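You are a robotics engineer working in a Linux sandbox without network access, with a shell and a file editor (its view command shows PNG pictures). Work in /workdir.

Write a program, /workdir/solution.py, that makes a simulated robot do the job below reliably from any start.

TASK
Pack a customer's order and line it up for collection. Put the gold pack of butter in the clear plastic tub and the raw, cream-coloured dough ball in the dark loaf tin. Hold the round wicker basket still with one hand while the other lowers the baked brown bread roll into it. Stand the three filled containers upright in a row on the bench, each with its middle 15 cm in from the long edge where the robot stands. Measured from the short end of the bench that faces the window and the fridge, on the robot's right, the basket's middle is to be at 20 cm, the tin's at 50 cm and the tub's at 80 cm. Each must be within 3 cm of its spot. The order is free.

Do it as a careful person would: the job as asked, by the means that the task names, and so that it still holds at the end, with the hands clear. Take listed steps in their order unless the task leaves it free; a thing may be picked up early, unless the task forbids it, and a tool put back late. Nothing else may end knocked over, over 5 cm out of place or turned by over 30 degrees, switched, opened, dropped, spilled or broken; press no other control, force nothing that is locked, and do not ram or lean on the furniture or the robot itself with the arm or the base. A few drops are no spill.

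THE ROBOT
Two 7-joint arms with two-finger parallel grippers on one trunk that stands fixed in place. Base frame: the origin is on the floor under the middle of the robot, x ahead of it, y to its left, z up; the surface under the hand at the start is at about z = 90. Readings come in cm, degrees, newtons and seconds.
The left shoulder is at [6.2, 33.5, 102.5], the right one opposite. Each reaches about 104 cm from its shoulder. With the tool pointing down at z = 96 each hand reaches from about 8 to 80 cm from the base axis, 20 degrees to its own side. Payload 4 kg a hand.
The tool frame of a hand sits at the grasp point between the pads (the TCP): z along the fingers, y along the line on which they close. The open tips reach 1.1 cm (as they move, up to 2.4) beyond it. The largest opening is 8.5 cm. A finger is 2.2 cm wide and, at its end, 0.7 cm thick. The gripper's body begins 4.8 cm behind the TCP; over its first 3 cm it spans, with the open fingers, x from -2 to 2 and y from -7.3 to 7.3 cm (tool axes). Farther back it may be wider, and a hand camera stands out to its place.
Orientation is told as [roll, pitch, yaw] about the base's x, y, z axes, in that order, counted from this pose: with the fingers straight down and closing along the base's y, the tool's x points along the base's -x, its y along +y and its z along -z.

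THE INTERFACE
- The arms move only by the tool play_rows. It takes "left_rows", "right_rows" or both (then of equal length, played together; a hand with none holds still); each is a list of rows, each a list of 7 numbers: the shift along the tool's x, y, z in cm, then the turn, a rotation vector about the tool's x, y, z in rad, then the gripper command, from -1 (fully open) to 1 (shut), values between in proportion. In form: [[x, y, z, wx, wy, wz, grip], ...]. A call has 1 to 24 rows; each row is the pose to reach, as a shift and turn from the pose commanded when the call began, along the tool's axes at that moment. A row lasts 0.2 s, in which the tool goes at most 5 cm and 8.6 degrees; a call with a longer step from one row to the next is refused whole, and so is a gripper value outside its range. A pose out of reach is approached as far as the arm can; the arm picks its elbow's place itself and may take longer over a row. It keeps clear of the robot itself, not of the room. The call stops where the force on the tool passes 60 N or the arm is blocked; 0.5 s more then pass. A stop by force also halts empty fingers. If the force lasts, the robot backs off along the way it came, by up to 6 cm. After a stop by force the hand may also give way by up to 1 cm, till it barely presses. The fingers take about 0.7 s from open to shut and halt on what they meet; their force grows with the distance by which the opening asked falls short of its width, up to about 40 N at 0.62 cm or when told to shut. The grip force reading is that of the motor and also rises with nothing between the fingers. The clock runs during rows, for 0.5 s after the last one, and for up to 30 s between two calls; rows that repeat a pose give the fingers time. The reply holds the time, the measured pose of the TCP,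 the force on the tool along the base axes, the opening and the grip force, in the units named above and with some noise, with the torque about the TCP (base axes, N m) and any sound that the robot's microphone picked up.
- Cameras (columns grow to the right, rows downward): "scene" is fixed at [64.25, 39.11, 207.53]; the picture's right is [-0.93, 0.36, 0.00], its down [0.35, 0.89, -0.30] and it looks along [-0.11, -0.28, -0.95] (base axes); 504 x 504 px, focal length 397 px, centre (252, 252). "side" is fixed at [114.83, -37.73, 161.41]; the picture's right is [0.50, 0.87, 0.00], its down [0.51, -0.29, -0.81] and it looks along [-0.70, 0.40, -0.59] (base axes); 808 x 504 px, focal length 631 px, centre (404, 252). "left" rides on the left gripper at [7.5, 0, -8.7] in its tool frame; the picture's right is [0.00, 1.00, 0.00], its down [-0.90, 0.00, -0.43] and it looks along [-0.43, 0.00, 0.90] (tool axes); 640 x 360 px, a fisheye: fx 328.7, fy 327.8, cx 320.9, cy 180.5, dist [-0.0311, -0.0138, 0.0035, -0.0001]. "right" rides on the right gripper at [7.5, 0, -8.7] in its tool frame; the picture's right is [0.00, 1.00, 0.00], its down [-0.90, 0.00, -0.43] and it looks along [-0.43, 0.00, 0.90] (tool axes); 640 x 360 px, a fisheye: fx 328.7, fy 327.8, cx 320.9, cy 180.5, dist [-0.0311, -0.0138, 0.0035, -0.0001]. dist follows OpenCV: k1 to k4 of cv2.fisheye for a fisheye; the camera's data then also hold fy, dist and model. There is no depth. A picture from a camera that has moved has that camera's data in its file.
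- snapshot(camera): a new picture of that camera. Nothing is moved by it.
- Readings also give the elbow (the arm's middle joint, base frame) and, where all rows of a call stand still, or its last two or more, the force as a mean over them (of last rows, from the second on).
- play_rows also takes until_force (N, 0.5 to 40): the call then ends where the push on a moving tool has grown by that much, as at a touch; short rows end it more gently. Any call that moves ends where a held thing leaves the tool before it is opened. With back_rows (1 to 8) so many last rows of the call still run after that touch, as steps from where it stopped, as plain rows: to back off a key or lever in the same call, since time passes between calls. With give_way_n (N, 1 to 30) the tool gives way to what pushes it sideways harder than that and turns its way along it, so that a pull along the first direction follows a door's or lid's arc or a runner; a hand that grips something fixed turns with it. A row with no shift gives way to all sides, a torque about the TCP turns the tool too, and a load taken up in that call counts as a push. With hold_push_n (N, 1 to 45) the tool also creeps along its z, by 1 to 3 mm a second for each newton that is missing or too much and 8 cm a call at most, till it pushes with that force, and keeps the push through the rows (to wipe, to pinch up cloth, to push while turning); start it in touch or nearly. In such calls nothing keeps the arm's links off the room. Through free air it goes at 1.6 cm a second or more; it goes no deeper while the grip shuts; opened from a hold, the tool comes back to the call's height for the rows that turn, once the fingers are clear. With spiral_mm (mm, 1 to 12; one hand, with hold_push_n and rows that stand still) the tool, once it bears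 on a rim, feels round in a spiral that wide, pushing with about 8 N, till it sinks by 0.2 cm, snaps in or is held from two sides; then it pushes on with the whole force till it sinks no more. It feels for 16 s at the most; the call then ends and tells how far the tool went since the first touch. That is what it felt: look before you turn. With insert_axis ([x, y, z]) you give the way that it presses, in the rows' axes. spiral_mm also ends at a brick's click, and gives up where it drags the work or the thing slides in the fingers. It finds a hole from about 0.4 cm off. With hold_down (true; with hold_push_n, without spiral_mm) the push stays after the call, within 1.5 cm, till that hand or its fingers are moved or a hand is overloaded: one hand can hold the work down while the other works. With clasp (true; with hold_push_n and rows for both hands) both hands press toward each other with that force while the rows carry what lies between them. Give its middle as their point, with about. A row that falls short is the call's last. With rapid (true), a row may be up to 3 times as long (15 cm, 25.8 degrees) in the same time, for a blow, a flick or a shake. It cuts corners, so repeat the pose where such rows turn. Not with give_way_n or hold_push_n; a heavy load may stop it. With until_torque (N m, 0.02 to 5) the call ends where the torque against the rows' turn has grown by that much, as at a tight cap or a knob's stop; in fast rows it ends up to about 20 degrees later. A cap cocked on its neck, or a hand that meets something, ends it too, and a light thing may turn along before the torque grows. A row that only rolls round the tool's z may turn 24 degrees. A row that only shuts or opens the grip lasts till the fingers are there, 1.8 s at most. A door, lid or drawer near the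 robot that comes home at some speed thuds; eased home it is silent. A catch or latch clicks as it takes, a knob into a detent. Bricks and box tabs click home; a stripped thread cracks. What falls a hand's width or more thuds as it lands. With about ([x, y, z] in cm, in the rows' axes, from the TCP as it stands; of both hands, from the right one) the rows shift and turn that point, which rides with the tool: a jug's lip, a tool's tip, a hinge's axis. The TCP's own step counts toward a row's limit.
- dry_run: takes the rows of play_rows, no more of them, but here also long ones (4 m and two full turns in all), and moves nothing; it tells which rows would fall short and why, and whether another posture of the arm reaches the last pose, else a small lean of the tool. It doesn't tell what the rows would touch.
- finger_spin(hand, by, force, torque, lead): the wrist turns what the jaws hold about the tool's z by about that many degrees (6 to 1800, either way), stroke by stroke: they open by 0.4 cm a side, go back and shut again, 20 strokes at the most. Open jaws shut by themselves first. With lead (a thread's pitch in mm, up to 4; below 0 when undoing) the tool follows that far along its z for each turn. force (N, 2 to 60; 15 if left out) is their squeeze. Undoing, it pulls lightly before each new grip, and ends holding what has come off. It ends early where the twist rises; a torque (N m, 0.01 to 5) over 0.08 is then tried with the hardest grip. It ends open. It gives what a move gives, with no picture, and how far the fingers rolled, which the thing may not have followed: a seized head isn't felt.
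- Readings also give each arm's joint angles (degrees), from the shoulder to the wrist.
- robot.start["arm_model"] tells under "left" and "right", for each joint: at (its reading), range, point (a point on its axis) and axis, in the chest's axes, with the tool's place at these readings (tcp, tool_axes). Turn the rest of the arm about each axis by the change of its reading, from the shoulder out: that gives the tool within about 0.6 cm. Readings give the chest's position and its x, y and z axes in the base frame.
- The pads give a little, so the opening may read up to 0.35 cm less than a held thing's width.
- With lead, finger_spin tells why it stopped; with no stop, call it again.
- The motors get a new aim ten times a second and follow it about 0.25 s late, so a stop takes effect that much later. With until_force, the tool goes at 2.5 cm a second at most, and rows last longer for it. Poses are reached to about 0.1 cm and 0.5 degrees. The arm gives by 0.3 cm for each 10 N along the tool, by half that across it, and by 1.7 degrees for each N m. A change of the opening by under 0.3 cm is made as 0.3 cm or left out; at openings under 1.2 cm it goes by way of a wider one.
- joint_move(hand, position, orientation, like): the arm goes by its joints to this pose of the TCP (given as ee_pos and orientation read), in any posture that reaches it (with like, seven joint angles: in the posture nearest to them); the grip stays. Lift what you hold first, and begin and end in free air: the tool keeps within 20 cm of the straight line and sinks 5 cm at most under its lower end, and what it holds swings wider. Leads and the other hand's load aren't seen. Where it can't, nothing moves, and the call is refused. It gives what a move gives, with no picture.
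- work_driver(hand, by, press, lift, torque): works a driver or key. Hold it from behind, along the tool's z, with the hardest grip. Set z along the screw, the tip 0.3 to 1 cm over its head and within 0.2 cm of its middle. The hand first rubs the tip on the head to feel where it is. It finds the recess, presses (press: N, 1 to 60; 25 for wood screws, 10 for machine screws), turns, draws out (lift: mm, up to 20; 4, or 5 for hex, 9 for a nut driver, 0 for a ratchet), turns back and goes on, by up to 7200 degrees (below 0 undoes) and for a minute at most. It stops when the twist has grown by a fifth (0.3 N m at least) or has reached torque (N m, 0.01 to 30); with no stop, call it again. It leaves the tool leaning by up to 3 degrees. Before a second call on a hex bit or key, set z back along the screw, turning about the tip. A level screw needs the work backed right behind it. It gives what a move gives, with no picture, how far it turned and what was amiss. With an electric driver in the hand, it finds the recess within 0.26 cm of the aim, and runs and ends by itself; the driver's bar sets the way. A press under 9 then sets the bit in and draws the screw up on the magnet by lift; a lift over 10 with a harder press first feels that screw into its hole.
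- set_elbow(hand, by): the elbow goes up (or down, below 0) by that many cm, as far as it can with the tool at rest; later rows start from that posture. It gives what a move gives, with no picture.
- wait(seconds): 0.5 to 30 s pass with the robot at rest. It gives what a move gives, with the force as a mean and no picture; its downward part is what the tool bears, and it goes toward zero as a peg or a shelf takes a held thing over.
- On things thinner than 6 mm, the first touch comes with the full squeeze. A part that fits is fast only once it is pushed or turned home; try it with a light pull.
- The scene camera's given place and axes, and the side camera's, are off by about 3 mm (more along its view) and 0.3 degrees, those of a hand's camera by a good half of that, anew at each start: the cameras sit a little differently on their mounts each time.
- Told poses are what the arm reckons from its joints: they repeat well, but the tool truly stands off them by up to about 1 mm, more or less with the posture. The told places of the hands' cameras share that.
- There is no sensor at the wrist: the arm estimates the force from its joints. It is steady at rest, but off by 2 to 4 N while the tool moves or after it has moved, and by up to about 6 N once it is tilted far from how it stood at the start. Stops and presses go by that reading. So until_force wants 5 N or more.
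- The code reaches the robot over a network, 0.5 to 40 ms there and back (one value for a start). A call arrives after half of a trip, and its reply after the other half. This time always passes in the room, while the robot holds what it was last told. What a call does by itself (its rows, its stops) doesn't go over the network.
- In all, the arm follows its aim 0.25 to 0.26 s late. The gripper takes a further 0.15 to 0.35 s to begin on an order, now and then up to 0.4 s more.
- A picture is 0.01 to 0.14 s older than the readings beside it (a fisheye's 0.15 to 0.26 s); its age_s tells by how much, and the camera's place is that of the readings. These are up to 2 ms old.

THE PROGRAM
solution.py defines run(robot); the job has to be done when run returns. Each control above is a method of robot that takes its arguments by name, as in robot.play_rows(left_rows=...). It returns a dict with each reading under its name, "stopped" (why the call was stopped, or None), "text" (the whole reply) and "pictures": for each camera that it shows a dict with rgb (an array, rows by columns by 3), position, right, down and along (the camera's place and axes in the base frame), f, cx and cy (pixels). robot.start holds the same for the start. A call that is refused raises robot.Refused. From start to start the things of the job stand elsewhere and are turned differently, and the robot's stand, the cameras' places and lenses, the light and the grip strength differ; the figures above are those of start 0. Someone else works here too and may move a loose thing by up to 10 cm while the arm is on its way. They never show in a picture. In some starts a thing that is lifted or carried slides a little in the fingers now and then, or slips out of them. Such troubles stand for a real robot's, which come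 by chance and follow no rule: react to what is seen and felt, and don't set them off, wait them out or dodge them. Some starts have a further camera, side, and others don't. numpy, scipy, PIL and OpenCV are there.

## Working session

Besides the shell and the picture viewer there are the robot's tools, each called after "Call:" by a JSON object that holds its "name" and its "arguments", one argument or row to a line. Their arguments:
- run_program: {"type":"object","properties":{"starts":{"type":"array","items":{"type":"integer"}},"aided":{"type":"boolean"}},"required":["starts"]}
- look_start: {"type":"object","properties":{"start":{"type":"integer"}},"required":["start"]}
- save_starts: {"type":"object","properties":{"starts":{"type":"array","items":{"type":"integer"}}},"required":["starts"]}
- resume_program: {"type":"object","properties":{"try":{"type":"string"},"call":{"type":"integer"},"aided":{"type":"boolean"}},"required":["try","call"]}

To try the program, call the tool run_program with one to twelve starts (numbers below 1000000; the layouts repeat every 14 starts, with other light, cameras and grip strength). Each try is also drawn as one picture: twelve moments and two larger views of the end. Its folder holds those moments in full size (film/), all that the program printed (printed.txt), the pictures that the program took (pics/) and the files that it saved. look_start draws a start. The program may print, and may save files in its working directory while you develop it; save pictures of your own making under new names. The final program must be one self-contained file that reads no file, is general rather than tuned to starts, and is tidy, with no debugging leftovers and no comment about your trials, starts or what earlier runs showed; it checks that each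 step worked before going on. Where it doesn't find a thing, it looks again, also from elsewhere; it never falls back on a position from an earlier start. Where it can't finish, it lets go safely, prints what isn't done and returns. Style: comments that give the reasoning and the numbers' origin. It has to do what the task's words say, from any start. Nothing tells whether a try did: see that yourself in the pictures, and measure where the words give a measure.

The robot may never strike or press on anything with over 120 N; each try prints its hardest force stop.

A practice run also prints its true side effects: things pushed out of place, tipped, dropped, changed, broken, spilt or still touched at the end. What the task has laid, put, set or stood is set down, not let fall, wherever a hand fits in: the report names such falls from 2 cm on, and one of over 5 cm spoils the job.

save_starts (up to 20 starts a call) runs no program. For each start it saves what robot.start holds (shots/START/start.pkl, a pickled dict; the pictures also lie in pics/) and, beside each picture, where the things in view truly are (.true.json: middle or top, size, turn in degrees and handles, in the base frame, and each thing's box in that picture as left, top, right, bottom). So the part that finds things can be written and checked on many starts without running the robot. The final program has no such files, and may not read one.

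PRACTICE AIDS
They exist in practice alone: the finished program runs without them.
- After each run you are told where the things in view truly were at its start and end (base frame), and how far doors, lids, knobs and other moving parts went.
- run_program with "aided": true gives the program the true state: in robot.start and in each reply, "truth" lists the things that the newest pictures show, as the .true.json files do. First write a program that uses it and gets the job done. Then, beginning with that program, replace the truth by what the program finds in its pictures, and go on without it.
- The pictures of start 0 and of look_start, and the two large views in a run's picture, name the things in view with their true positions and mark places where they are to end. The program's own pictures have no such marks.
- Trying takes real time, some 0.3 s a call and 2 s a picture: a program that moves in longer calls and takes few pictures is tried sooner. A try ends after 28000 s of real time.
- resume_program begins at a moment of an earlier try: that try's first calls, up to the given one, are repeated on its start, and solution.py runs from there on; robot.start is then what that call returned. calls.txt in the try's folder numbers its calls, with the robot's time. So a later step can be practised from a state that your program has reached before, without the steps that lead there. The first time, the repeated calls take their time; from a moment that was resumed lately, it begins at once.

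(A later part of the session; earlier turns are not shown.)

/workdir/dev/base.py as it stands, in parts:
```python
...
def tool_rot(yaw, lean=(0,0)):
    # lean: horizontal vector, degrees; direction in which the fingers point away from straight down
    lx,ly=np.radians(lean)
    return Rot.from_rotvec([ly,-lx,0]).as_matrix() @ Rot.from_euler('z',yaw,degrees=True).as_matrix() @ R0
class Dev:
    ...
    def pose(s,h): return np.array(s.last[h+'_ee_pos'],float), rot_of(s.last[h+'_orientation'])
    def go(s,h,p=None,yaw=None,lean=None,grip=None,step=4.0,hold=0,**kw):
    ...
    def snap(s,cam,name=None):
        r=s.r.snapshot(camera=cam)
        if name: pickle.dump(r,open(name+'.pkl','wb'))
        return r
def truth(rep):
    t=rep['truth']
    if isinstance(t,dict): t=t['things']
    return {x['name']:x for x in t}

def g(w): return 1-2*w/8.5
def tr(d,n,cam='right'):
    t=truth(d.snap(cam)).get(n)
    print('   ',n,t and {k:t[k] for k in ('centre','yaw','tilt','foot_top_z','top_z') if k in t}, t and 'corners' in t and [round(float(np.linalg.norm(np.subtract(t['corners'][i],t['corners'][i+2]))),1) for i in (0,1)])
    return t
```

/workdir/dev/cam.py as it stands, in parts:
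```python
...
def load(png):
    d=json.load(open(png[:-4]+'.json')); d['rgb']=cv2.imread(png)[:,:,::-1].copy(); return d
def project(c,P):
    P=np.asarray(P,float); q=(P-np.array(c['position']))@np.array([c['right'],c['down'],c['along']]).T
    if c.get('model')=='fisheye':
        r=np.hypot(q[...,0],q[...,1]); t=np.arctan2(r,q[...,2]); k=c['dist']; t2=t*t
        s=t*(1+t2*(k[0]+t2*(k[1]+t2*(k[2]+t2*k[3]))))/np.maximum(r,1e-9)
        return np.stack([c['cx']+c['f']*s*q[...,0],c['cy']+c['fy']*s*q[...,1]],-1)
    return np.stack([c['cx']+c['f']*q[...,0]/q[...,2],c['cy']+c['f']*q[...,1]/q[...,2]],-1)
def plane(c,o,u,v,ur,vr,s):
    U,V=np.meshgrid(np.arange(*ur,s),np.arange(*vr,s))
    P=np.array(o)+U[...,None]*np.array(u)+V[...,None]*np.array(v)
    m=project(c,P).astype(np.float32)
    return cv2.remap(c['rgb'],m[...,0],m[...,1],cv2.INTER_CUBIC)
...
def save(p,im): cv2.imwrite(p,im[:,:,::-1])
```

```bash
cd /workdir; sed -e "s/'//g" -e 's/foot_top_z/z/' -e 's/ False//' runs/005_start0/printed.txt | cut -c1-150
```

```text
l [35.01, 39.97, 117.98] err 0.0 F [-1.2, 1.8, -0.4] o 8.52 ff 0.0  
r [50.55, 0.92, 112.64] err 2.9 F [0.6, -0.5, 0.4] o 4.0 ff 0.1  
r [52.52, 4.13, 102.48] err 0.0 F [-0.5, -0.5, 1.1] o 4.0 ff 0.0  
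r [52.54, 2.9, 96.54] err 0.1 F [0.5, -1.5, 1.1] o 4.0 ff 0.0  
    loaf tin {centre: [52.5, -2.7, 93.5], yaw: 180.0, tilt: 0, z: [90.0, 97.0]}
r [52.54, 2.91, 96.54] err 0.0 F [0.6, -0.9, 1.1] o 1.48 ff 0.3  
    loaf tin {centre: [52.5, -2.8, 93.5], yaw: 180.0, tilt: 0, z: [90.0, 97.0]}
r [52.54, 2.92, 96.53] err 0.0 F [-0.7, -0.2, 1.7] o 1.0 ff 40.1  
    loaf tin {centre: [52.5, -3.0, 93.5], yaw: -180.0, tilt: 0, z: [90.0, 97.0]}
r [52.46, 2.93, 99.63] err 0.1 F [-2.1, -0.9, -2.7] o 1.0 ff 39.9  
    loaf tin {centre: [52.4, -2.2, 95.6], yaw: 180.0, tilt: 12, z: [90.8, 100.3]}
r [40.0, 4.54, 99.58] err 0.1 F [1.7, -0.3, -3.5] o 1.0 ff 40.1  
    loaf tin {centre: [40.0, -0.6, 95.5], yaw: -180.0, tilt: 11, z: [90.7, 100.3]}
r [40.03, 4.55, 96.57] err 0.1 F [-0.6, -0.8, -2.7] o 1.0 ff 39.6  
    loaf tin {centre: [40.0, -1.4, 93.5], yaw: -180.0, tilt: 0, z: [90.0, 97.1]}
r [40.03, 4.59, 96.61] err 0.1 F [0.6, 0.0, 0.9] o 4.05 ff 0.0  
    loaf tin {centre: [40.0, -1.4, 93.5], yaw: 180.0, tilt: 0, z: [90.0, 97.0]}
r [40.0, 5.85, 102.39] err 0.1 F [0.2, -1.3, 1.2] o 4.0 ff 0.1  
r [40.0, 4.6, 112.1] err 0.1 F [0.7, 0.9, 1.0] o 4.05 ff 0.1  
    loaf tin {centre: [40.0, -1.4, 93.5], yaw: 180.0, tilt: 0, z: [90.0, 97.0]}
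r [49.18, -23.02, 112.01] err 0.0 F [-0.1, -0.7, -0.9] o 4.05 ff 0.1  
r [47.19, -23.02, 101.53] err 0.0 F [1.3, -0.9, -0.1] o 4.05 ff 0.1  
r [49.25, -22.97, 95.87] err 0.1 F [1.5, -0.9, -0.1] o 4.05 ff 0.1  
    proving basket {centre: [57.0, -23.0, 93.2], yaw: 180.0, tilt: 0, z: [90.0, 96.3]}
r [49.23, -22.96, 95.9] err 0.0 F [2.9, 0.3, -1.0] o 1.51 ff 0.1  
    proving basket {centre: [57.4, -23.0, 93.2], yaw: -180.0, tilt: 0, z: [90.0, 96.3]}
r [49.22, -22.96, 95.85] err 0.1 F [2.4, 0.7, -0.9] o 0.77 ff 39.7  
    proving basket {centre: [57.8, -23.0, 93.9], yaw: -180.0, tilt: 5, z: [89.9, 97.9]}
r [49.21, -22.98, 98.96] err 0.1 F [1.4, 0.9, -1.2] o 0.77 ff 39.7  
    proving basket {centre: [57.8, -23.0, 96.9], yaw: -180.0, tilt: 5, z: [93.0, 100.9]}
r [49.16, -29.02, 98.93] err 0.1 F [2.6, 1.6, -1.5] o 0.77 ff 39.6  
    proving basket {centre: [57.7, -29.0, 96.9], yaw: -180.0, tilt: 5, z: [93.0, 100.8]}
r [49.18, -29.0, 95.87] err 0.0 F [1.8, -0.5, -1.1] o 0.77 ff 39.7  
    proving basket {centre: [57.8, -29.0, 93.9], yaw: -179.0, tilt: 5, z: [89.9, 97.9]}
r [49.19, -29.0, 95.86] err 0.0 F [1.5, -1.1, -0.9] o 4.0 ff 0.1  
    proving basket {centre: [57.7, -29.1, 93.2], yaw: 180.0, tilt: 0, z: [90.0, 96.3]}
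r [47.17, -29.0, 101.62] err 0.1 F [2.6, -1.7, -1.0] o 4.0 ff 0.1  
r [49.27, -29.01, 111.89] err 0.1 F [1.3, -0.1, -1.8] o 4.0 ff 0.1  
    proving basket {centre: [57.7, -29.1, 93.2], yaw: 180.0, tilt: 0, z: [90.0, 96.3]}
l [55.98, 31.85, 112.0] err 0.1 F [-0.3, 1.3, 0.2] o 4.05 ff 0.1  
l [55.26, 31.82, 105.19] err 0.1 F [-0.6, 0.7, 1.0] o 4.05 ff 0.2  
l [56.1, 31.77, 99.29] err 0.0 F [0.3, 1.6, 0.3] o 4.05 ff 0.1  
    dough tub {centre: [63.3, 31.8, 95.0], yaw: -91.0, tilt: 0, z: [90.0, 100.0]}
l [56.09, 31.75, 99.31] err 0.0 F [1.4, 2.2, 0.0] o 1.68 ff 11.0  
    dough tub {centre: [63.3, 31.9, 95.0], yaw: -91.0, tilt: 0, z: [90.0, 100.0]}
l [56.09, 31.76, 99.32] err 0.0 F [-0.7, 0.7, 0.0] o 1.68 ff 35.6  
    dough tub {centre: [63.3, 31.9, 95.0], yaw: -90.0, tilt: 0, z: [90.0, 100.0]}
l [56.11, 31.87, 102.28] err 0.1 F [-1.3, 1.9, -2.6] o 1.68 ff 35.9  
    dough tub {centre: [63.2, 32.0, 97.9], yaw: -90.0, tilt: 1, z: [92.8, 103.0]}
l [32.84, 28.92, 102.19] err 0.1 F [0.7, 0.2, -2.5] o 1.68 ff 36.3  
    dough tub {centre: [40.0, 29.1, 97.8], yaw: -90.0, tilt: 0, z: [92.8, 102.9]}
l [32.81, 28.97, 99.33] err 0.0 F [0.4, 1.3, -2.4] o 1.68 ff 35.4  
    dough tub {centre: [40.0, 29.2, 95.1], yaw: -90.0, tilt: 0, z: [90.0, 100.1]}
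l [32.81, 28.95, 99.31] err 0.0 F [0.1, 1.2, 0.0] o 4.0 ff 0.1  
    dough tub {centre: [40.0, 29.2, 95.0], yaw: -90.0, tilt: 0, z: [90.0, 100.0]}
l [31.9, 29.06, 105.24] err 0.1 F [0.3, 1.2, -1.7] o 4.0 ff 0.0  
l [32.9, 28.94, 112.02] err 0.1 F [-0.6, 2.1, -0.5] o 4.0 ff 0.0  
    dough tub {centre: [40.0, 29.2, 95.0], yaw: -90.0, tilt: 0, z: [90.0, 100.0]}
l [47.11, 59.52, 105.86] err 0.2 F [-0.7, 2.6, -0.7] o 8.52 ff 0.1  
l [47.18, 59.75, 93.79] err 0.2 F [-1.9, 0.1, 0.2] o 8.52 ff 0.1  
l [47.16, 59.73, 93.79] err 0.0 F [-2.1, 0.6, 0.8] o 6.21 ff 19.3  
    butter pack {centre: [47.2, 59.7, 92.0], yaw: 167.0, tilt: 0, z: [90.0, 94.0]}
l [47.04, 59.52, 105.93] err 0.1 F [0.2, 0.3, -4.0] o 6.21 ff 19.5  
l [39.97, 29.21, 105.97] err 0.0 F [0.1, 1.1, -2.7] o 6.21 ff 19.7  
    butter pack {centre: [40.0, 29.2, 104.2], yaw: 90.0, tilt: 1, z: [102.2, 106.3]}
l [39.98, 29.15, 99.05] err 0.1 F [0.4, 1.2, -2.3] o 6.21 ff 19.0  
    butter pack {centre: [40.0, 29.1, 97.3], yaw: 90.0, tilt: 0, z: [95.2, 99.3]}
    dough tub {centre: [40.0, 29.2, 95.0], yaw: -90.0, tilt: 0, z: [90.0, 100.0]}
l [40.01, 29.25, 97.0] err 0.1 F [-0.3, 1.0, -2.0] o 6.21 ff 19.2  
    butter pack {centre: [40.0, 29.2, 95.2], yaw: 90.0, tilt: 0, z: [93.2, 97.2]}
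    dough tub {centre: [40.0, 29.2, 95.0], yaw: -90.0, tilt: 0, z: [90.0, 100.0]}
l [40.03, 29.16, 96.0] err 0.1 F [-0.2, 0.8, -2.8] o 6.21 ff 20.0  
    butter pack {centre: [40.0, 29.1, 94.2], yaw: 90.0, tilt: 0, z: [92.2, 96.3]}
    dough tub {centre: [40.0, 29.2, 95.0], yaw: -90.0, tilt: 0, z: [90.0, 100.0]}
l [39.98, 29.17, 95.57] err 0.6 F [1.0, 1.6, 6.2] o 6.21 ff 19.1  
    butter pack {centre: [40.0, 29.1, 93.8], yaw: 90.0, tilt: 1, z: [91.8, 95.8]}
    dough tub {centre: [40.0, 29.2, 95.0], yaw: -90.0, tilt: 0, z: [90.0, 100.0]}
l [40.02, 29.14, 95.52] err 1.0 F [-6.8, 0.6, 35.7] o 6.21 ff 18.6  
    butter pack {centre: [40.0, 29.1, 93.7], yaw: 90.0, tilt: 1, z: [91.7, 95.8]}
    dough tub {centre: [40.0, 29.1, 95.0], yaw: -90.0, tilt: 0, z: [90.0, 100.0]}
l [40.2, 29.19, 95.5] err 1.3 F [-0.7, 1.2, -2.9] o 6.21 ff 18.4 stopped in row 3 (left hand): the force on the tool passed its limit at 62 N (the rea
    butter pack {centre: [40.2, 29.2, 93.7], yaw: 90.0, tilt: 1, z: [91.6, 95.8]}
    dough tub {centre: [40.1, 29.2, 95.0], yaw: -91.0, tilt: 0, z: [90.0, 100.0]}
l [40.2, 29.14, 95.49] err 0.1 F [1.6, 0.3, 1.2] o 6.21 ff 0.1  
    butter pack {centre: [40.2, 29.1, 93.7], yaw: 90.0, tilt: 1, z: [91.6, 95.8]}
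    dough tub {centre: [40.1, 29.2, 95.0], yaw: -90.0, tilt: 0, z: [90.0, 100.0]}
l [40.22, 29.23, 111.77] err 0.3 F [-0.2, 2.2, -7.2] o 6.21 ff 0.1  
    butter pack {centre: [40.2, 29.2, 110.0], yaw: 90.0, tilt: 0, z: [108.0, 112.0]}
    dough tub {centre: [40.1, 29.3, 111.3], yaw: -90.0, tilt: 2, z: [106.1, 116.5]}
l [34.99, 44.95, 118.06] err 0.1 F [2.1, -0.1, -6.1] o 6.21 ff 0.0  
r [73.18, -7.94, 103.94] err 0.1 F [1.5, -1.5, -0.2] o 8.52 ff 0.0  
r [73.19, -7.94, 92.02] err 0.0 F [0.8, 0.8, 1.0] o 8.52 ff 0.1  
    dough ball {centre: [73.2, -7.9, 92.1], top_z: 94.8} [9.3, 8.5]
r [73.26, -7.81, 92.42] err 0.4 F [1.8, -1.2, 3.2] o 6.12 ff 5.6  
    dough ball {centre: [73.4, -7.7, 92.2], top_z: 95.1} [9.9, 9.1]
r [73.19, -7.99, 100.15] err 0.4 F [1.3, -0.1, -3.7] o 6.04 ff 1.8  
    dough ball {centre: [73.3, -7.8, 99.6], top_z: 102.5} [9.8, 9.2]
    dough ball {centre: [73.3, -7.8, 99.3], top_z: 102.1} [9.8, 9.1]
r [40.02, -1.35, 100.43] err 0.1 F [-0.8, 0.2, -3.1] o 6.04 ff 1.5  
    dough ball {centre: [40.2, -1.2, 99.5], top_z: 102.5} [9.8, 9.3]
r [40.03, -1.34, 96.04] err 0.1 F [1.1, -0.4, -2.3] o 6.04 ff 0.8  
    dough ball {centre: [40.2, -1.2, 95.1], top_z: 98.1} [9.8, 9.2]
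    loaf tin {centre: [40.0, -1.4, 93.5], yaw: 180.0, tilt: 0, z: [90.0, 97.0]}
r [39.97, -1.37, 94.09] err 0.1 F [-0.1, -0.3, -0.7] o 6.04 ff 1.8  
    dough ball {centre: [40.1, -1.3, 93.3], top_z: 96.4} [9.2, 9.9]
    loaf tin {centre: [40.0, -1.4, 93.5], yaw: 180.0, tilt: 0, z: [90.0, 97.0]}
r [40.06, -1.34, 93.21] err 0.2 F [0.6, 0.0, 3.9] o 6.09 ff 3.3  
    dough ball {centre: [40.2, -1.3, 92.9], top_z: 95.8} [9.8, 9.3]
    loaf tin {centre: [40.0, -1.4, 93.5], yaw: 180.0, tilt: 0, z: [90.0, 97.0]}
r [40.0, -1.33, 92.8] err 0.2 F [0.3, -0.9, 8.0] o 6.12 ff 4.7  
    dough ball {centre: [40.2, -1.3, 92.7], top_z: 95.7} [10.0, 9.3]
    loaf tin {centre: [40.0, -1.4, 93.5], yaw: 180.0, tilt: 0, z: [90.0, 97.0]}
r [39.97, -1.49, 92.32] err 0.5 F [-0.5, -0.5, -0.1] o 8.52 ff 0.1  
    dough ball {centre: [40.1, -1.2, 92.8], top_z: 95.6} [9.9, 8.8]
r [40.0, -1.29, 110.0] err 0.1 F [-0.4, -2.6, -0.1] o 8.52 ff 0.1  
    dough ball {centre: [40.1, -1.2, 92.8], top_z: 95.6} [9.9, 8.8]
    loaf tin {centre: [40.0, -1.4, 93.5], yaw: 180.0, tilt: 0, z: [90.0, 97.0]}
```

```bash
cd /workdir && cat >> dev/base.py <<'EOF'
def yaw_lean(R):
    z=R[:,2]; s=np.hypot(z[0],z[1]); lean=np.degrees(np.arctan2(s,-z[2]))*z[:2]/max(s,1e-9)
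    M=tool_rot(0,lean).T@R
    return -np.degrees(np.arctan2(M[1,0],M[0,0])),lean
def rim_rot(az,slope,swing,flip):
    n=np.array([np.cos(np.radians(az)),np.sin(np.radians(az)),0]); up=np.array([0,0,1.])
    y=n*np.cos(np.radians(slope))-up*np.sin(np.radians(slope)); z=-up*np.cos(np.radians(slope))-n*np.sin(np.radians(slope))
    z=Rot.from_rotvec(y*np.radians(swing)).apply(z); y=y*flip
    return np.stack([np.cross(y,z),y,z],1)
EOF
sed -i 's/Rot.from_rotvec(\[ly,-lx,0\])/Rot.from_rotvec([-ly,lx,0]).inv()/' dev/base.py; python3 - <<'EOF'
import sys; sys.path.insert(0,'/workdir/dev')
from base import *
print(tool_rot(0,(20,0))[:,2], tool_rot(0,(0,20))[:,2])
print(yaw_lean(tool_rot(40,(20,10))))
EOF
```

```text
[ 0.34202014  0.         -0.93969262] [ 0.          0.34202014 -0.93969262]
(np.float64(40.00000000000001), array([20., 10.]))
```

```bash
cd /workdir && cat >> dev/base.py <<'EOF'
def balls(w):
    ext=-3.29+np.sqrt(5.715**2-(w/2-.6)**2); B=[]
    for s in (-1,1):
        for x in (-.5,.5):
            for z in (.6,1.8,3): B.append((x,s*(w/2+.6),ext-z,.65))
        lo=np.array([s*(w/2+2.0),ext-4.7]); hi=np.array([s*(5.4+.08*w),-6.3-.27*w])
        for t in (0,.5,1):
            for x in (-.8,.8): B.append((x,*(lo+t*(hi-lo)),1.05))
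        B.append((0,s*1.5,-6.8,2.0)); B.append((7.9,s*.8,-9.7,1.95)); B.append((-4.4,s*.4,-9.3,1.65))
    B+=[(0,0,-12,3.9),(0,0,-16,4.5),(0,0,-21,4.7),(0,0,-26,4.7),(0,0,-31,5),(5,0,-11.5,1.5),(-4.4,0,-11,1.65),(0,-6.5,-18,3.2)]
    return np.array(B)
def gap(p,R,w,p2,R2,w2):
    A=balls(w); B=balls(w2); a=p+A[:,:3]@R.T; b=p2+B[:,:3]@R2.T
    return (np.linalg.norm(a[:,None]-b[None],axis=2)-A[:,3:]-B[:,3]).min()
EOF
cat > dev/e5.py <<'EOF'
def run(robot):
    d=Dev(robot)
    T=truth(robot.start)
    c=lambda n: np.array(T[n]['centre'])
    def pinch(h,n,az,r,z,slope,swing,flip,lo,move=(0,0),keep=False):
        R=rim_rot(az,slope,swing,flip); yaw,lean=yaw_lean(R); yaw=(yaw-lo)%360+lo
        print('##',n,az,r,slope,swing,round(yaw),lean.round())
        p=c(n)+[r*np.cos(np.radians(az)),r*np.sin(np.radians(az)),0]; p[2]=z
        ax=R[:,2]; pr=print
        d.go(h,p-10*ax,yaw=yaw,lean=lean,grip=g(4))
        d.go(h,p,step=2,hold=1)
        d.go(h,grip=1,hold=5); tr(d,n,h)
        if keep: return p,R
        d.go(h,p+[0,0,2],step=1); m=np.array([*move,0]); d.go(h,p+m+[0,0,2],step=2,hold=1); tr(d,n,h)
        d.go(h,p+m,step=1,hold=1)
        d.go(h,grip=g(4),hold=4); T[n]=tr(d,n,h)
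        d.go(h,p+m-10*ax)
    d.go('left',[35,40,118],yaw=20)
    pinch('right','loaf tin',-90,6.0,96.6,0,0,-1,-330,(-12.5,6))
    pinch('right','proving basket',180,8.4,95.9,15,0,1,-350,(0,-3))
    p=c('bread roll'); h='right'
    d.go(h,[p[0],p[1],106],yaw=-60,lean=(0,0),grip=-1); d.go(h,[p[0]+.4,p[1]+.4,91.9],step=2); tr(d,'bread roll'); d.go(h,grip=g(6.5),hold=4); tr(d,'bread roll')
    d.go(h,[p[0],p[1],100]); d.go(h,[p[0],p[1]-15,100]); tr(d,'bread roll')
    pl,Rl=pinch('left','proving basket',120,8.4,95.9,15,25,1,-40,keep=True)
    d.snap('side'); d.snap('scene')
    q=c('proving basket'); q[2]=92.8
    pa,Ra=d.pose(h)
    for yaw in (-30,-60,-90,-150,-240):
        for ln in (0,10,20):
            lean=ln*np.array([-.5,.86]); R=tool_rot(yaw,lean)
            rows=[list(Ra.T@(q+[0,0,z]-pa))+list(Rot.from_matrix(Ra.T@R).as_rotvec())+[d.grip[h]] for z in (8,0)]
            print(yaw,ln,'gap %.1f %.1f'%(gap(pl,Rl,.8,q+[0,0,8],R,6.5),gap(pl,Rl,.8,q,R,6.5)),robot.dry_run(right_rows=[[float(v) for v in r] for r in rows])['text'][:170])
EOF
cat dev/base.py dev/e5.py > solution.py
```

```text
(no output)
```

Call:
{"name": "run_program", "arguments": {
  "starts": [0],
  "aided": true
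}}

```text
start 0: the program ran to its end; ended at 58 s after 54 calls; force stops 0; side effects: basket is still touched; baked roll is still touched; picture: runs/006_start0/film.png
truly, at the start (base frame, cm): butter pack middle [47.1, 59.6, 92.0], turned 167.0 degrees; dough tub middle [63.3, 31.8, 95.0], turned -91.0 degrees; bench top top [91.0, 53.0, 90.0], turned 180.0 degrees; dough ball middle [73.2, -7.9, 92.1]; loaf tin middle [52.5, -2.7, 93.5], turned 180.0 degrees; proving basket middle [57.0, -23.0, 93.2], turned 180.0 degrees; bread roll middle [39.7, -31.1, 92.3]
truly, at the end (base frame, cm): butter pack middle [47.1, 59.6, 92.0], turned 167.0 degrees; dough tub middle [63.3, 31.8, 95.0], turned -91.0 degrees; bench top top [91.0, 53.0, 90.0], turned 180.0 degrees; dough ball middle [73.2, -7.9, 92.1]; loaf tin middle [40.0, 3.1, 93.5], turned 179.0 degrees; proving basket middle [56.9, -26.0, 93.2], turned 180.0 degrees; bread roll middle [39.4, -46.2, 99.5]; dough scraper middle [76.4, 13.1, 90.8], turned 161.0 degrees; tapered rolling pin middle [95.2, -17.8, 92.2], turned 179.0 degrees
] err 0.1 F [1.3, -1.4, 0.1] o 4.0 ff 0.1  
r [48.53, -23.02, 95.91] err 0.0 F [0.7, -0.2, -0.5] o 0.77 ff 39.9  
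    proving basket {'centre': [56.9, -23.0, 93.2], 'yaw': 180.0, 'tilt': 0, 'foot_top_z': [90.0, 96.4]} False
r [48.68, -22.97, 97.83] err 0.1 F [0.6, -1.0, -1.6] o 0.77 ff 40.1  
r [48.52, -25.95, 97.98] err 0.1 F [1.2, 0.0, -2.1] o 0.77 ff 39.9  
    proving basket {'centre': [56.9, -26.0, 95.2], 'yaw': 180.0, 'tilt': 0, 'foot_top_z': [92.0, 98.4]} False
r [48.63, -26.05, 95.91] err 0.1 F [0.4, 0.0, 0.2] o 0.77 ff 39.8  
r [48.64, -26.05, 95.91] err 0.0 F [1.6, -0.6, -0.4] o 4.0 ff 0.0  
    proving basket {'centre': [57.1, -26.1, 93.2], 'yaw': 180.0, 'tilt': 0, 'foot_top_z': [90.0, 96.3]} False
r [45.96, -26.01, 105.48] err 0.1 F [1.6, 0.3, -0.4] o 4.0 ff 0.1  
r [39.67, -31.1, 106.02] err 0.0 F [0.4, -1.0, -1.1] o 8.52 ff 0.1  
r [40.02, -30.86, 92.03] err 0.2 F [-3.4, -1.5, 4.3] o 8.52 ff 0.6  
    bread roll {'centre': [39.3, -31.3, 92.4], 'top_z': 95.6} [9.0, 9.0]
r [40.07, -30.84, 92.17] err 0.1 F [-3.1, -2.5, 9.5] o 6.56 ff 5.4  
    bread roll {'centre': [39.6, -31.2, 92.2], 'top_z': 95.5} [9.0, 8.7]
r [39.69, -31.18, 99.69] err 0.3 F [-0.8, -1.8, -1.2] o 6.44 ff 1.7  
r [39.7, -46.02, 100.05] err 0.1 F [-0.8, -1.5, -1.4] o 6.44 ff 1.4  
    bread roll {'centre': [39.4, -46.2, 99.6], 'top_z': 102.9} [8.9, 8.6]
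## proving basket 120 8.4 15 25 27 [-15. -25.]
l [55.09, -14.86, 104.65] err 0.3 F [-1.0, -0.9, -1.1] o 4.05 ff 0.0  
l [52.91, -18.71, 95.97] err 0.1 F [-0.2, 0.0, 0.5] o 4.05 ff 0.1  
l [52.92, -18.72, 95.98] err 0.0 F [0.3, -0.3, 0.3] o 0.77 ff 39.9  
    proving basket {'centre': [56.9, -26.0, 93.2], 'yaw': 180.0, 'tilt': 0, 'foot_top_z': [90.0, 96.3]} False
-30 0 gap -0.3 0.3 every row is in reach
-30 10 gap 0.4 0.9 every row is in reach
-30 20 gap 0.9 2.1 every row is in reach
-60 0 gap 0.6 -1.8 every row is in reach
-60 10 gap 1.8 -1.1 every row is in reach
-60 20 gap 2.0 -1.1 every row is in reach
-90 0 gap -1.0 -2.6 every row is in reach
-90 10 gap -1.3 -1.7 every row is in reach
-90 20 gap -0.3 -1.0 every row is in reach
-150 0 gap -0.7 -1.6 every row is in reach
-150 10 gap -0.4 -0.6 every row is in reach
-150 20 gap 0.1 0.4 every row is in reach
-240 0 gap 2.0 -0.9 right hand would fall short: row 1, 2 (row 1: joint 6, 7 at its end (1 is at the shoulder); short by 9.4 cm and 64.0 degrees; another posture of the arm reaches the last 
-240 10 gap 2.6 -0.0 every row is in reach
-240 20 gap 2.8 1.4 every row is in reach
```

```bash
cd /workdir; sed -e "s/'//g" -e 's/foot_top_z/z/' -e 's/ False//' runs/006_start0/printed.txt | cut -c1-200 | grep -v 'err 0.[01].*ff 0.[012] *$' | head -50; ls runs/006_start0/pics | grep side
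```

```text
## loaf tin -90 6.0 0 0 0 [0. 0.]
r [52.56, -8.49, 96.93] err 0.5 F [-2.2, 0.7, 3.8] o 1.16 ff 39.4  
    loaf tin {centre: [52.5, -2.8, 93.7], yaw: -180.0, tilt: 3, z: [89.9, 97.5]}
r [52.61, -8.84, 98.2] err 0.4 F [0.5, -0.2, 2.3] o 1.0 ff 40.1  
r [39.94, -2.78, 98.5] err 0.1 F [-0.5, 0.2, -2.3] o 1.0 ff 39.7  
    loaf tin {centre: [39.8, 2.5, 94.6], yaw: -180.0, tilt: 11, z: [89.8, 99.4]}
r [40.14, -2.64, 97.52] err 0.9 F [-1.3, -4.7, 12.4] o 1.0 ff 40.0  
r [40.03, -2.65, 96.66] err 0.9 F [0.4, -0.3, 0.2] o 4.0 ff 0.0  
    loaf tin {centre: [40.0, 3.1, 93.5], yaw: 179.0, tilt: 0, z: [90.0, 97.0]}
## proving basket 180 8.4 15 0 -270 [15. -0.]
r [48.53, -23.02, 95.91] err 0.0 F [0.7, -0.2, -0.5] o 0.77 ff 39.9  
    proving basket {centre: [56.9, -23.0, 93.2], yaw: 180.0, tilt: 0, z: [90.0, 96.4]}
r [48.68, -22.97, 97.83] err 0.1 F [0.6, -1.0, -1.6] o 0.77 ff 40.1  
r [48.52, -25.95, 97.98] err 0.1 F [1.2, 0.0, -2.1] o 0.77 ff 39.9  
    proving basket {centre: [56.9, -26.0, 95.2], yaw: 180.0, tilt: 0, z: [92.0, 98.4]}
r [48.63, -26.05, 95.91] err 0.1 F [0.4, 0.0, 0.2] o 0.77 ff 39.8  
    proving basket {centre: [57.1, -26.1, 93.2], yaw: 180.0, tilt: 0, z: [90.0, 96.3]}
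r [40.02, -30.86, 92.03] err 0.2 F [-3.4, -1.5, 4.3] o 8.52 ff 0.6  
    bread roll {centre: [39.3, -31.3, 92.4], top_z: 95.6} [9.0, 9.0]
r [40.07, -30.84, 92.17] err 0.1 F [-3.1, -2.5, 9.5] o 6.56 ff 5.4  
    bread roll {centre: [39.6, -31.2, 92.2], top_z: 95.5} [9.0, 8.7]
r [39.69, -31.18, 99.69] err 0.3 F [-0.8, -1.8, -1.2] o 6.44 ff 1.7  
r [39.7, -46.02, 100.05] err 0.1 F [-0.8, -1.5, -1.4] o 6.44 ff 1.4  
    bread roll {centre: [39.4, -46.2, 99.6], top_z: 102.9} [8.9, 8.6]
## proving basket 120 8.4 15 25 27 [-15. -25.]
l [55.09, -14.86, 104.65] err 0.3 F [-1.0, -0.9, -1.1] o 4.05 ff 0.0  
l [52.92, -18.72, 95.98] err 0.0 F [0.3, -0.3, 0.3] o 0.77 ff 39.9  
    proving basket {centre: [56.9, -26.0, 93.2], yaw: 180.0, tilt: 0, z: [90.0, 96.3]}
-30 0 gap -0.3 0.3 every row is in reach
-30 10 gap 0.4 0.9 every row is in reach
-30 20 gap 0.9 2.1 every row is in reach
-60 0 gap 0.6 -1.8 every row is in reach
-60 10 gap 1.8 -1.1 every row is in reach
-60 20 gap 2.0 -1.1 every row is in reach
-90 0 gap -1.0 -2.6 every row is in reach
-90 10 gap -1.3 -1.7 every row is in reach
-90 20 gap -0.3 -1.0 every row is in reach
-150 0 gap -0.7 -1.6 every row is in reach
-150 10 gap -0.4 -0.6 every row is in reach
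-150 20 gap 0.1 0.4 every row is in reach
-240 0 gap 2.0 -0.9 right hand would fall short: row 1, 2 (row 1: joint 6, 7 at its end (1 is at the shoulder); short by 9.4 cm and 64.0 degrees; another posture of the arm reaches the last 
-240 10 gap 2.6 -0.0 every row is in reach
-240 20 gap 2.8 1.4 every row is in reach
000_side.json
000_side.png
047_side.json
047_side.png
```

```bash
cd /workdir; cat > dev/v3.py <<'EOF'
import sys; sys.path.insert(0,'dev')
from cam import *
from base import *
out=[]
def draw(c,p,R,w,k=2):
    im=c['im']
    for b in balls(w):
        P=p+R@b[:3]; u=project(c,P)*k; r=c['f']*b[3]/np.dot(P-c['position'],c['along'])*k
        cv2.circle(im,(int(u[0]),int(u[1])),int(r),(0,255,0),1)
c=load('runs/006_start0/pics/047_side.png'); c['im']=cv2.resize(c['rgb'],None,fx=2,fy=2,interpolation=cv2.INTER_CUBIC)
draw(c,np.array([52.92,-18.72,95.98]),rim_rot(120,15,25,1),.8)
draw(c,np.array([39.7,-46.02,100.05]),tool_rot(-60),6.5)
save('/tmp/a.png',c['im'][100:1008,0:1000])
EOF
python3 dev/v3.py
```

```text
(no output)
```

View /tmp/a.png

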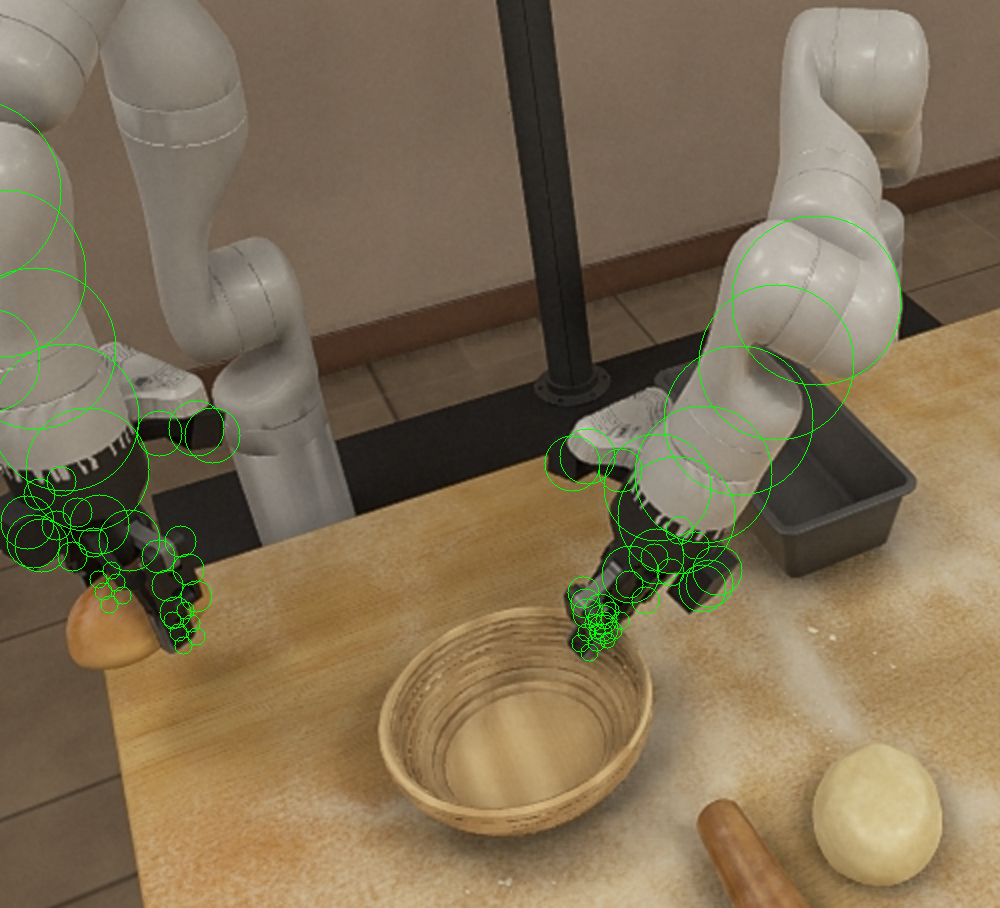

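```bash
cd /workdir; sed -i 's/,(0,-6.5,-18,3.2)\]/,(5.8,2.6,-16.5,2.2),(5.8,0,-16.5,2.2),(5.8,-2.6,-16.5,2.2)]/' dev/base.py; cat > dev/s1.py <<'EOF'
import sys; sys.path.insert(0,'dev')
from base import *
res=[]
def bgap(p,R,w):
    B=balls(w); P=p+B[:,:3]@R.T; r=np.hypot(P[:,0],P[:,1]); z=P[:,2]
    a=np.array([7.0,90.7]); b=np.array([8.4,95.9]); q=np.stack([r,z],1); t=np.clip((q-a)@(b-a)/((b-a)@(b-a)),0,1)
    return (np.linalg.norm(q-a-t[:,None]*(b-a),axis=1)-.4-B[:,3]).min()
for swing in (-50,-40,-30,-15,0,15,30,40,50):
  for flip in (1,):
    Rl=rim_rot(90,15,swing,flip); pl=np.array([0,8.55,96.4])
    B=balls(.8); P=pl+B[:,:3]@Rl.T; low=(P[:,2]-B[:,3])[B[:,2]<-4].min()
    best=[]
    for yaw in range(0,360,15):
      for ln in (-30,-20,-10,0,10,20,30):
        R=tool_rot(yaw)@Rot.from_euler('y',ln,degrees=True).as_matrix()
        for off in (0,.8):
            p=np.array([0,-off,92.8])
            g1=min(gap(pl,Rl,.8,p-R[:,2]*s,R,w) for s,w in ((0,6.5),(0,8.5),(3,8.5),(6,8.5),(9,8.5)))
            g2=min(bgap(p-R[:,2]*s,R,w) for s,w in ((0,6.5),(0,8.5),(3,8.5)))
            best.append((round(min(g1,g2+2),2),round(g1,1),round(g2,1),yaw,ln,off))
    best.sort(reverse=True); print(swing,'low %.1f'%low,[tuple(map(float,b)) for b in best[:4]])
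EOF
python3 dev/s1.py
```

```text
-50 low 94.4 [(2.33, 2.7, 0.3, 135.0, -20.0, 0.0), (2.33, 2.7, 0.3, 120.0, -20.0, 0.0), (2.33, 2.7, 0.3, 105.0, -20.0, 0.0), (2.33, 2.7, 0.3, 90.0, -20.0, 0.0)]
-40 low 96.5 [(2.33, 2.3, 0.3, 75.0, -20.0, 0.0), (2.21, 2.2, 0.3, 135.0, -20.0, 0.0), (2.21, 2.2, 0.3, 120.0, -20.0, 0.0), (2.21, 2.2, 0.3, 90.0, -20.0, 0.0)]
-30 low 97.6 [(2.06, 3.6, 0.1, 120.0, -30.0, 0.0), (2.06, 3.6, 0.1, 105.0, -30.0, 0.0), (2.06, 3.4, 0.1, 90.0, -30.0, 0.0), (2.06, 3.3, 0.1, 135.0, -30.0, 0.0)]
-15 low 98.2 [(2.06, 3.3, 0.1, 105.0, -30.0, 0.0), (2.06, 3.2, 0.1, 90.0, -30.0, 0.0), (2.06, 3.1, 0.1, 120.0, -30.0, 0.0), (2.06, 3.1, 0.1, 75.0, -30.0, 0.0)]
0 low 98.6 [(2.06, 3.2, 0.1, 90.0, -30.0, 0.0), (2.06, 3.1, 0.1, 105.0, -30.0, 0.0), (2.06, 3.1, 0.1, 75.0, -30.0, 0.0), (2.06, 2.9, 0.1, 120.0, -30.0, 0.0)]
15 low 98.2 [(2.06, 3.3, 0.1, 75.0, -30.0, 0.0), (2.06, 3.2, 0.1, 90.0, -30.0, 0.0), (2.06, 3.1, 0.1, 105.0, -30.0, 0.0), (2.06, 3.1, 0.1, 60.0, -30.0, 0.0)]
30 low 97.6 [(2.06, 3.6, 0.1, 75.0, -30.0, 0.0), (2.06, 3.6, 0.1, 60.0, -30.0, 0.0), (2.06, 3.4, 0.1, 90.0, -30.0, 0.0), (2.06, 3.3, 0.1, 45.0, -30.0, 0.0)]
40 low 97.1 [(2.33, 2.3, 0.3, 105.0, -20.0, 0.0), (2.21, 2.2, 0.3, 90.0, -20.0, 0.0), (2.21, 2.2, 0.3, 60.0, -20.0, 0.0), (2.21, 2.2, 0.3, 45.0, -20.0, 0.0)]
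50 low 96.5 [(2.33, 2.7, 0.3, 90.0, -20.0, 0.0), (2.33, 2.7, 0.3, 75.0, -20.0, 0.0), (2.33, 2.7, 0.3, 60.0, -20.0, 0.0), (2.33, 2.7, 0.3, 45.0, -20.0, 0.0)]
```

Call:
{"name": "save_starts", "arguments": {
  "starts": [20,21,22,23,24,25,26,27,28,29,30,31,32,33,34,35,36,37,38,39]
}}

```text
shots/20: start.pkl, pics/000_scene.true.json, pics/000_right.true.json, pics/000_left.true.json, pics/000_side.true.json
shots/21: start.pkl, pics/000_scene.true.json, pics/000_right.true.json, pics/000_left.true.json, pics/000_side.true.json
shots/22: start.pkl, pics/000_scene.true.json, pics/000_right.true.json, pics/000_left.true.json, pics/000_side.true.json
shots/23: start.pkl, pics/000_scene.true.json, pics/000_right.true.json, pics/000_left.true.json, pics/000_side.true.json
shots/24: start.pkl, pics/000_scene.true.json, pics/000_right.true.json, pics/000_left.true.json, pics/000_side.true.json
shots/25: start.pkl, pics/000_scene.true.json, pics/000_right.true.json, pics/000_left.true.json, pics/000_side.true.json
shots/26: start.pkl, pics/000_scene.true.json, pics/000_right.true.json, pics/000_left.true.json, pics/000_side.true.json
shots/27: start.pkl, pics/000_scene.true.json, pics/000_right.true.json, pics/000_left.true.json, pics/000_side.true.json
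shots/28: start.pkl, pics/000_scene.true.json, pics/000_right.true.json, pics/000_left.true.json, pics/000_side.true.json
shots/29: start.pkl, pics/000_scene.true.json, pics/000_right.true.json, pics/000_left.true.json, pics/000_side.true.json
shots/30: start.pkl, pics/000_scene.true.json, pics/000_right.true.json, pics/000_left.true.json, pics/000_side.true.json
shots/31: start.pkl, pics/000_scene.true.json, pics/000_right.true.json, pics/000_left.true.json, pics/000_side.true.json
shots/32: start.pkl, pics/000_scene.true.json, pics/000_right.true.json, pics/000_left.true.json, pics/000_side.true.json
shots/33: start.pkl, pics/000_scene.true.json, pics/000_right.true.json, pics/000_left.true.json, pics/000_side.true.json
shots/34: start.pkl, pics/000_scene.true.json, pics/000_right.true.json, pics/000_left.true.json, pics/000_side.true.json
shots/35: start.pkl, pics/000_scene.true.json, pics/000_right.true.json, pics/000_left.true.json, pics/000_side.true.json
shots/36: start.pkl, pics/000_scene.true.json, pics/000_right.true.json, pics/000_left.true.json, pics/000_side.true.json
shots/37: start.pkl, pics/000_scene.true.json, pics/000_right.true.json, pics/000_left.true.json, pics/000_side.true.json
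shots/38: start.pkl, pics/000_scene.true.json, pics/000_right.true.json, pics/000_left.true.json, pics/000_side.true.json
shots/39: start.pkl, pics/000_scene.true.json, pics/000_right.true.json, pics/000_left.true.json, pics/000_side.true.json
```

Call:
{"name": "save_starts", "arguments": {
  "starts": [40,41,42,43,44,45,46,47,48,49,50,51,52,53,54,55,56,57,58,59]
}}

```text
shots/40: start.pkl, pics/000_scene.true.json, pics/000_right.true.json, pics/000_left.true.json, pics/000_side.true.json
shots/41: start.pkl, pics/000_scene.true.json, pics/000_right.true.json, pics/000_left.true.json, pics/000_side.true.json
shots/42: start.pkl, pics/000_scene.true.json, pics/000_right.true.json, pics/000_left.true.json, pics/000_side.true.json
shots/43: start.pkl, pics/000_scene.true.json, pics/000_right.true.json, pics/000_left.true.json, pics/000_side.true.json
shots/44: start.pkl, pics/000_scene.true.json, pics/000_right.true.json, pics/000_left.true.json, pics/000_side.true.json
shots/45: start.pkl, pics/000_scene.true.json, pics/000_right.true.json, pics/000_left.true.json, pics/000_side.true.json
shots/46: start.pkl, pics/000_scene.true.json, pics/000_right.true.json, pics/000_left.true.json, pics/000_side.true.json
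shots/47: start.pkl, pics/000_scene.true.json, pics/000_right.true.json, pics/000_left.true.json, pics/000_side.true.json
shots/48: start.pkl, pics/000_scene.true.json, pics/000_right.true.json, pics/000_left.true.json, pics/000_side.true.json
shots/49: start.pkl, pics/000_scene.true.json, pics/000_right.true.json, pics/000_left.true.json, pics/000_side.true.json
shots/50: start.pkl, pics/000_scene.true.json, pics/000_right.true.json, pics/000_left.true.json, pics/000_side.true.json
shots/51: start.pkl, pics/000_scene.true.json, pics/000_right.true.json, pics/000_left.true.json, pics/000_side.true.json
shots/52: start.pkl, pics/000_scene.true.json, pics/000_right.true.json, pics/000_left.true.json, pics/000_side.true.json
shots/53: start.pkl, pics/000_scene.true.json, pics/000_right.true.json, pics/000_left.true.json, pics/000_side.true.json
shots/54: start.pkl, pics/000_scene.true.json, pics/000_right.true.json, pics/000_left.true.json, pics/000_side.true.json
shots/55: start.pkl, pics/000_scene.true.json, pics/000_right.true.json, pics/000_left.true.json, pics/000_side.true.json
shots/56: start.pkl, pics/000_scene.true.json, pics/000_right.true.json, pics/000_left.true.json, pics/000_side.true.json
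shots/57: start.pkl, pics/000_scene.true.json, pics/000_right.true.json, pics/000_left.true.json, pics/000_side.true.json
shots/58: start.pkl, pics/000_scene.true.json, pics/000_right.true.json, pics/000_left.true.json, pics/000_side.true.json
shots/59: start.pkl, pics/000_scene.true.json, pics/000_right.true.json, pics/000_left.true.json, pics/000_side.true.json
```

```bash
cd /workdir; cat > dev/v4.py <<'EOF'
import sys; sys.path.insert(0,'dev')
from cam import *
import os
rows=[]
for i in range(60):
    s=pickle.load(open(f'shots/{i}/start.pkl','rb'))
    m={}
    for k in ('scene','left','right'):
        im=plane(s['pictures'][k],(0,0,90),(0,1,0),(1,0,0),(-25,25) if k=='scene' else (s[k+'_ee_pos'][1]-15,s[k+'_ee_pos'][1]+15),(40,90) if k=='scene' else (38,52),.5)
        m[k]=np.median(im.reshape(-1,3),0).astype(int)
    rows.append((i,m,'side' in s['pictures']))
print('no side',[r[0] for r in rows if not r[2]])
for k in ('scene','left','right'):
    a=np.array([r[1][k] for r in rows]); o=np.argsort(a[:,1]); print(k,'dark',[(int(j),a[j].tolist()) for j in o[:3]],'bright',[(int(j),a[j].tolist()) for j in o[-5:]])
    o=np.argsort(a[:,2]/a[:,0]); print('   warm',[(int(j),a[j].tolist()) for j in o[:2]],'cool',[(int(j),a[j].tolist()) for j in o[-3:]])
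a=np.array([r[1]['scene'] for r in rows]); o=np.argsort(a[:,1]); sel=list(o[:2])+list(o[-4:])
ims=[plane(pickle.load(open(f'shots/{i}/start.pkl','rb'))['pictures']['scene'],(0,0,90),(0,1,0),(1,0,0),(-66,74),(20,100),.25) for i in sel]
save('/tmp/a.png',np.vstack([np.hstack(ims[i:i+2]) for i in (0,2,4)]))
EOF
python3 dev/v4.py
```

```text
no side []
scene dark [(23, [148, 125, 94]), (58, [154, 130, 99]), (18, [152, 131, 97])] bright [(14, [197, 170, 128]), (55, [188, 170, 133]), (29, [203, 174, 129]), (12, [207, 182, 142]), (8, [250, 224, 176])]
   warm [(32, [184, 147, 106]), (35, [180, 148, 110])] cool [(40, [175, 156, 124]), (38, [177, 160, 126]), (1, [180, 166, 131])]
left dark [(19, [156, 131, 93]), (33, [158, 134, 99]), (3, [163, 140, 99])] bright [(21, [226, 196, 144]), (56, [226, 196, 150]), (25, [224, 202, 156]), (10, [233, 213, 172]), (9, [254, 244, 179])]
   warm [(2, [183, 144, 100]), (49, [213, 174, 119])] cool [(1, [205, 188, 150]), (10, [233, 213, 172]), (40, [157, 162, 141])]
right dark [(11, [137, 124, 109]), (38, [146, 124, 105]), (39, [148, 125, 103])] bright [(58, [222, 198, 144]), (5, [225, 202, 150]), (59, [237, 203, 143]), (6, [232, 204, 149]), (47, [234, 210, 148])]
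   warm [(32, [213, 174, 113]), (20, [195, 161, 107])] cool [(11, [137, 124, 109]), (43, [155, 145, 124]), (1, [133, 127, 112])]
```

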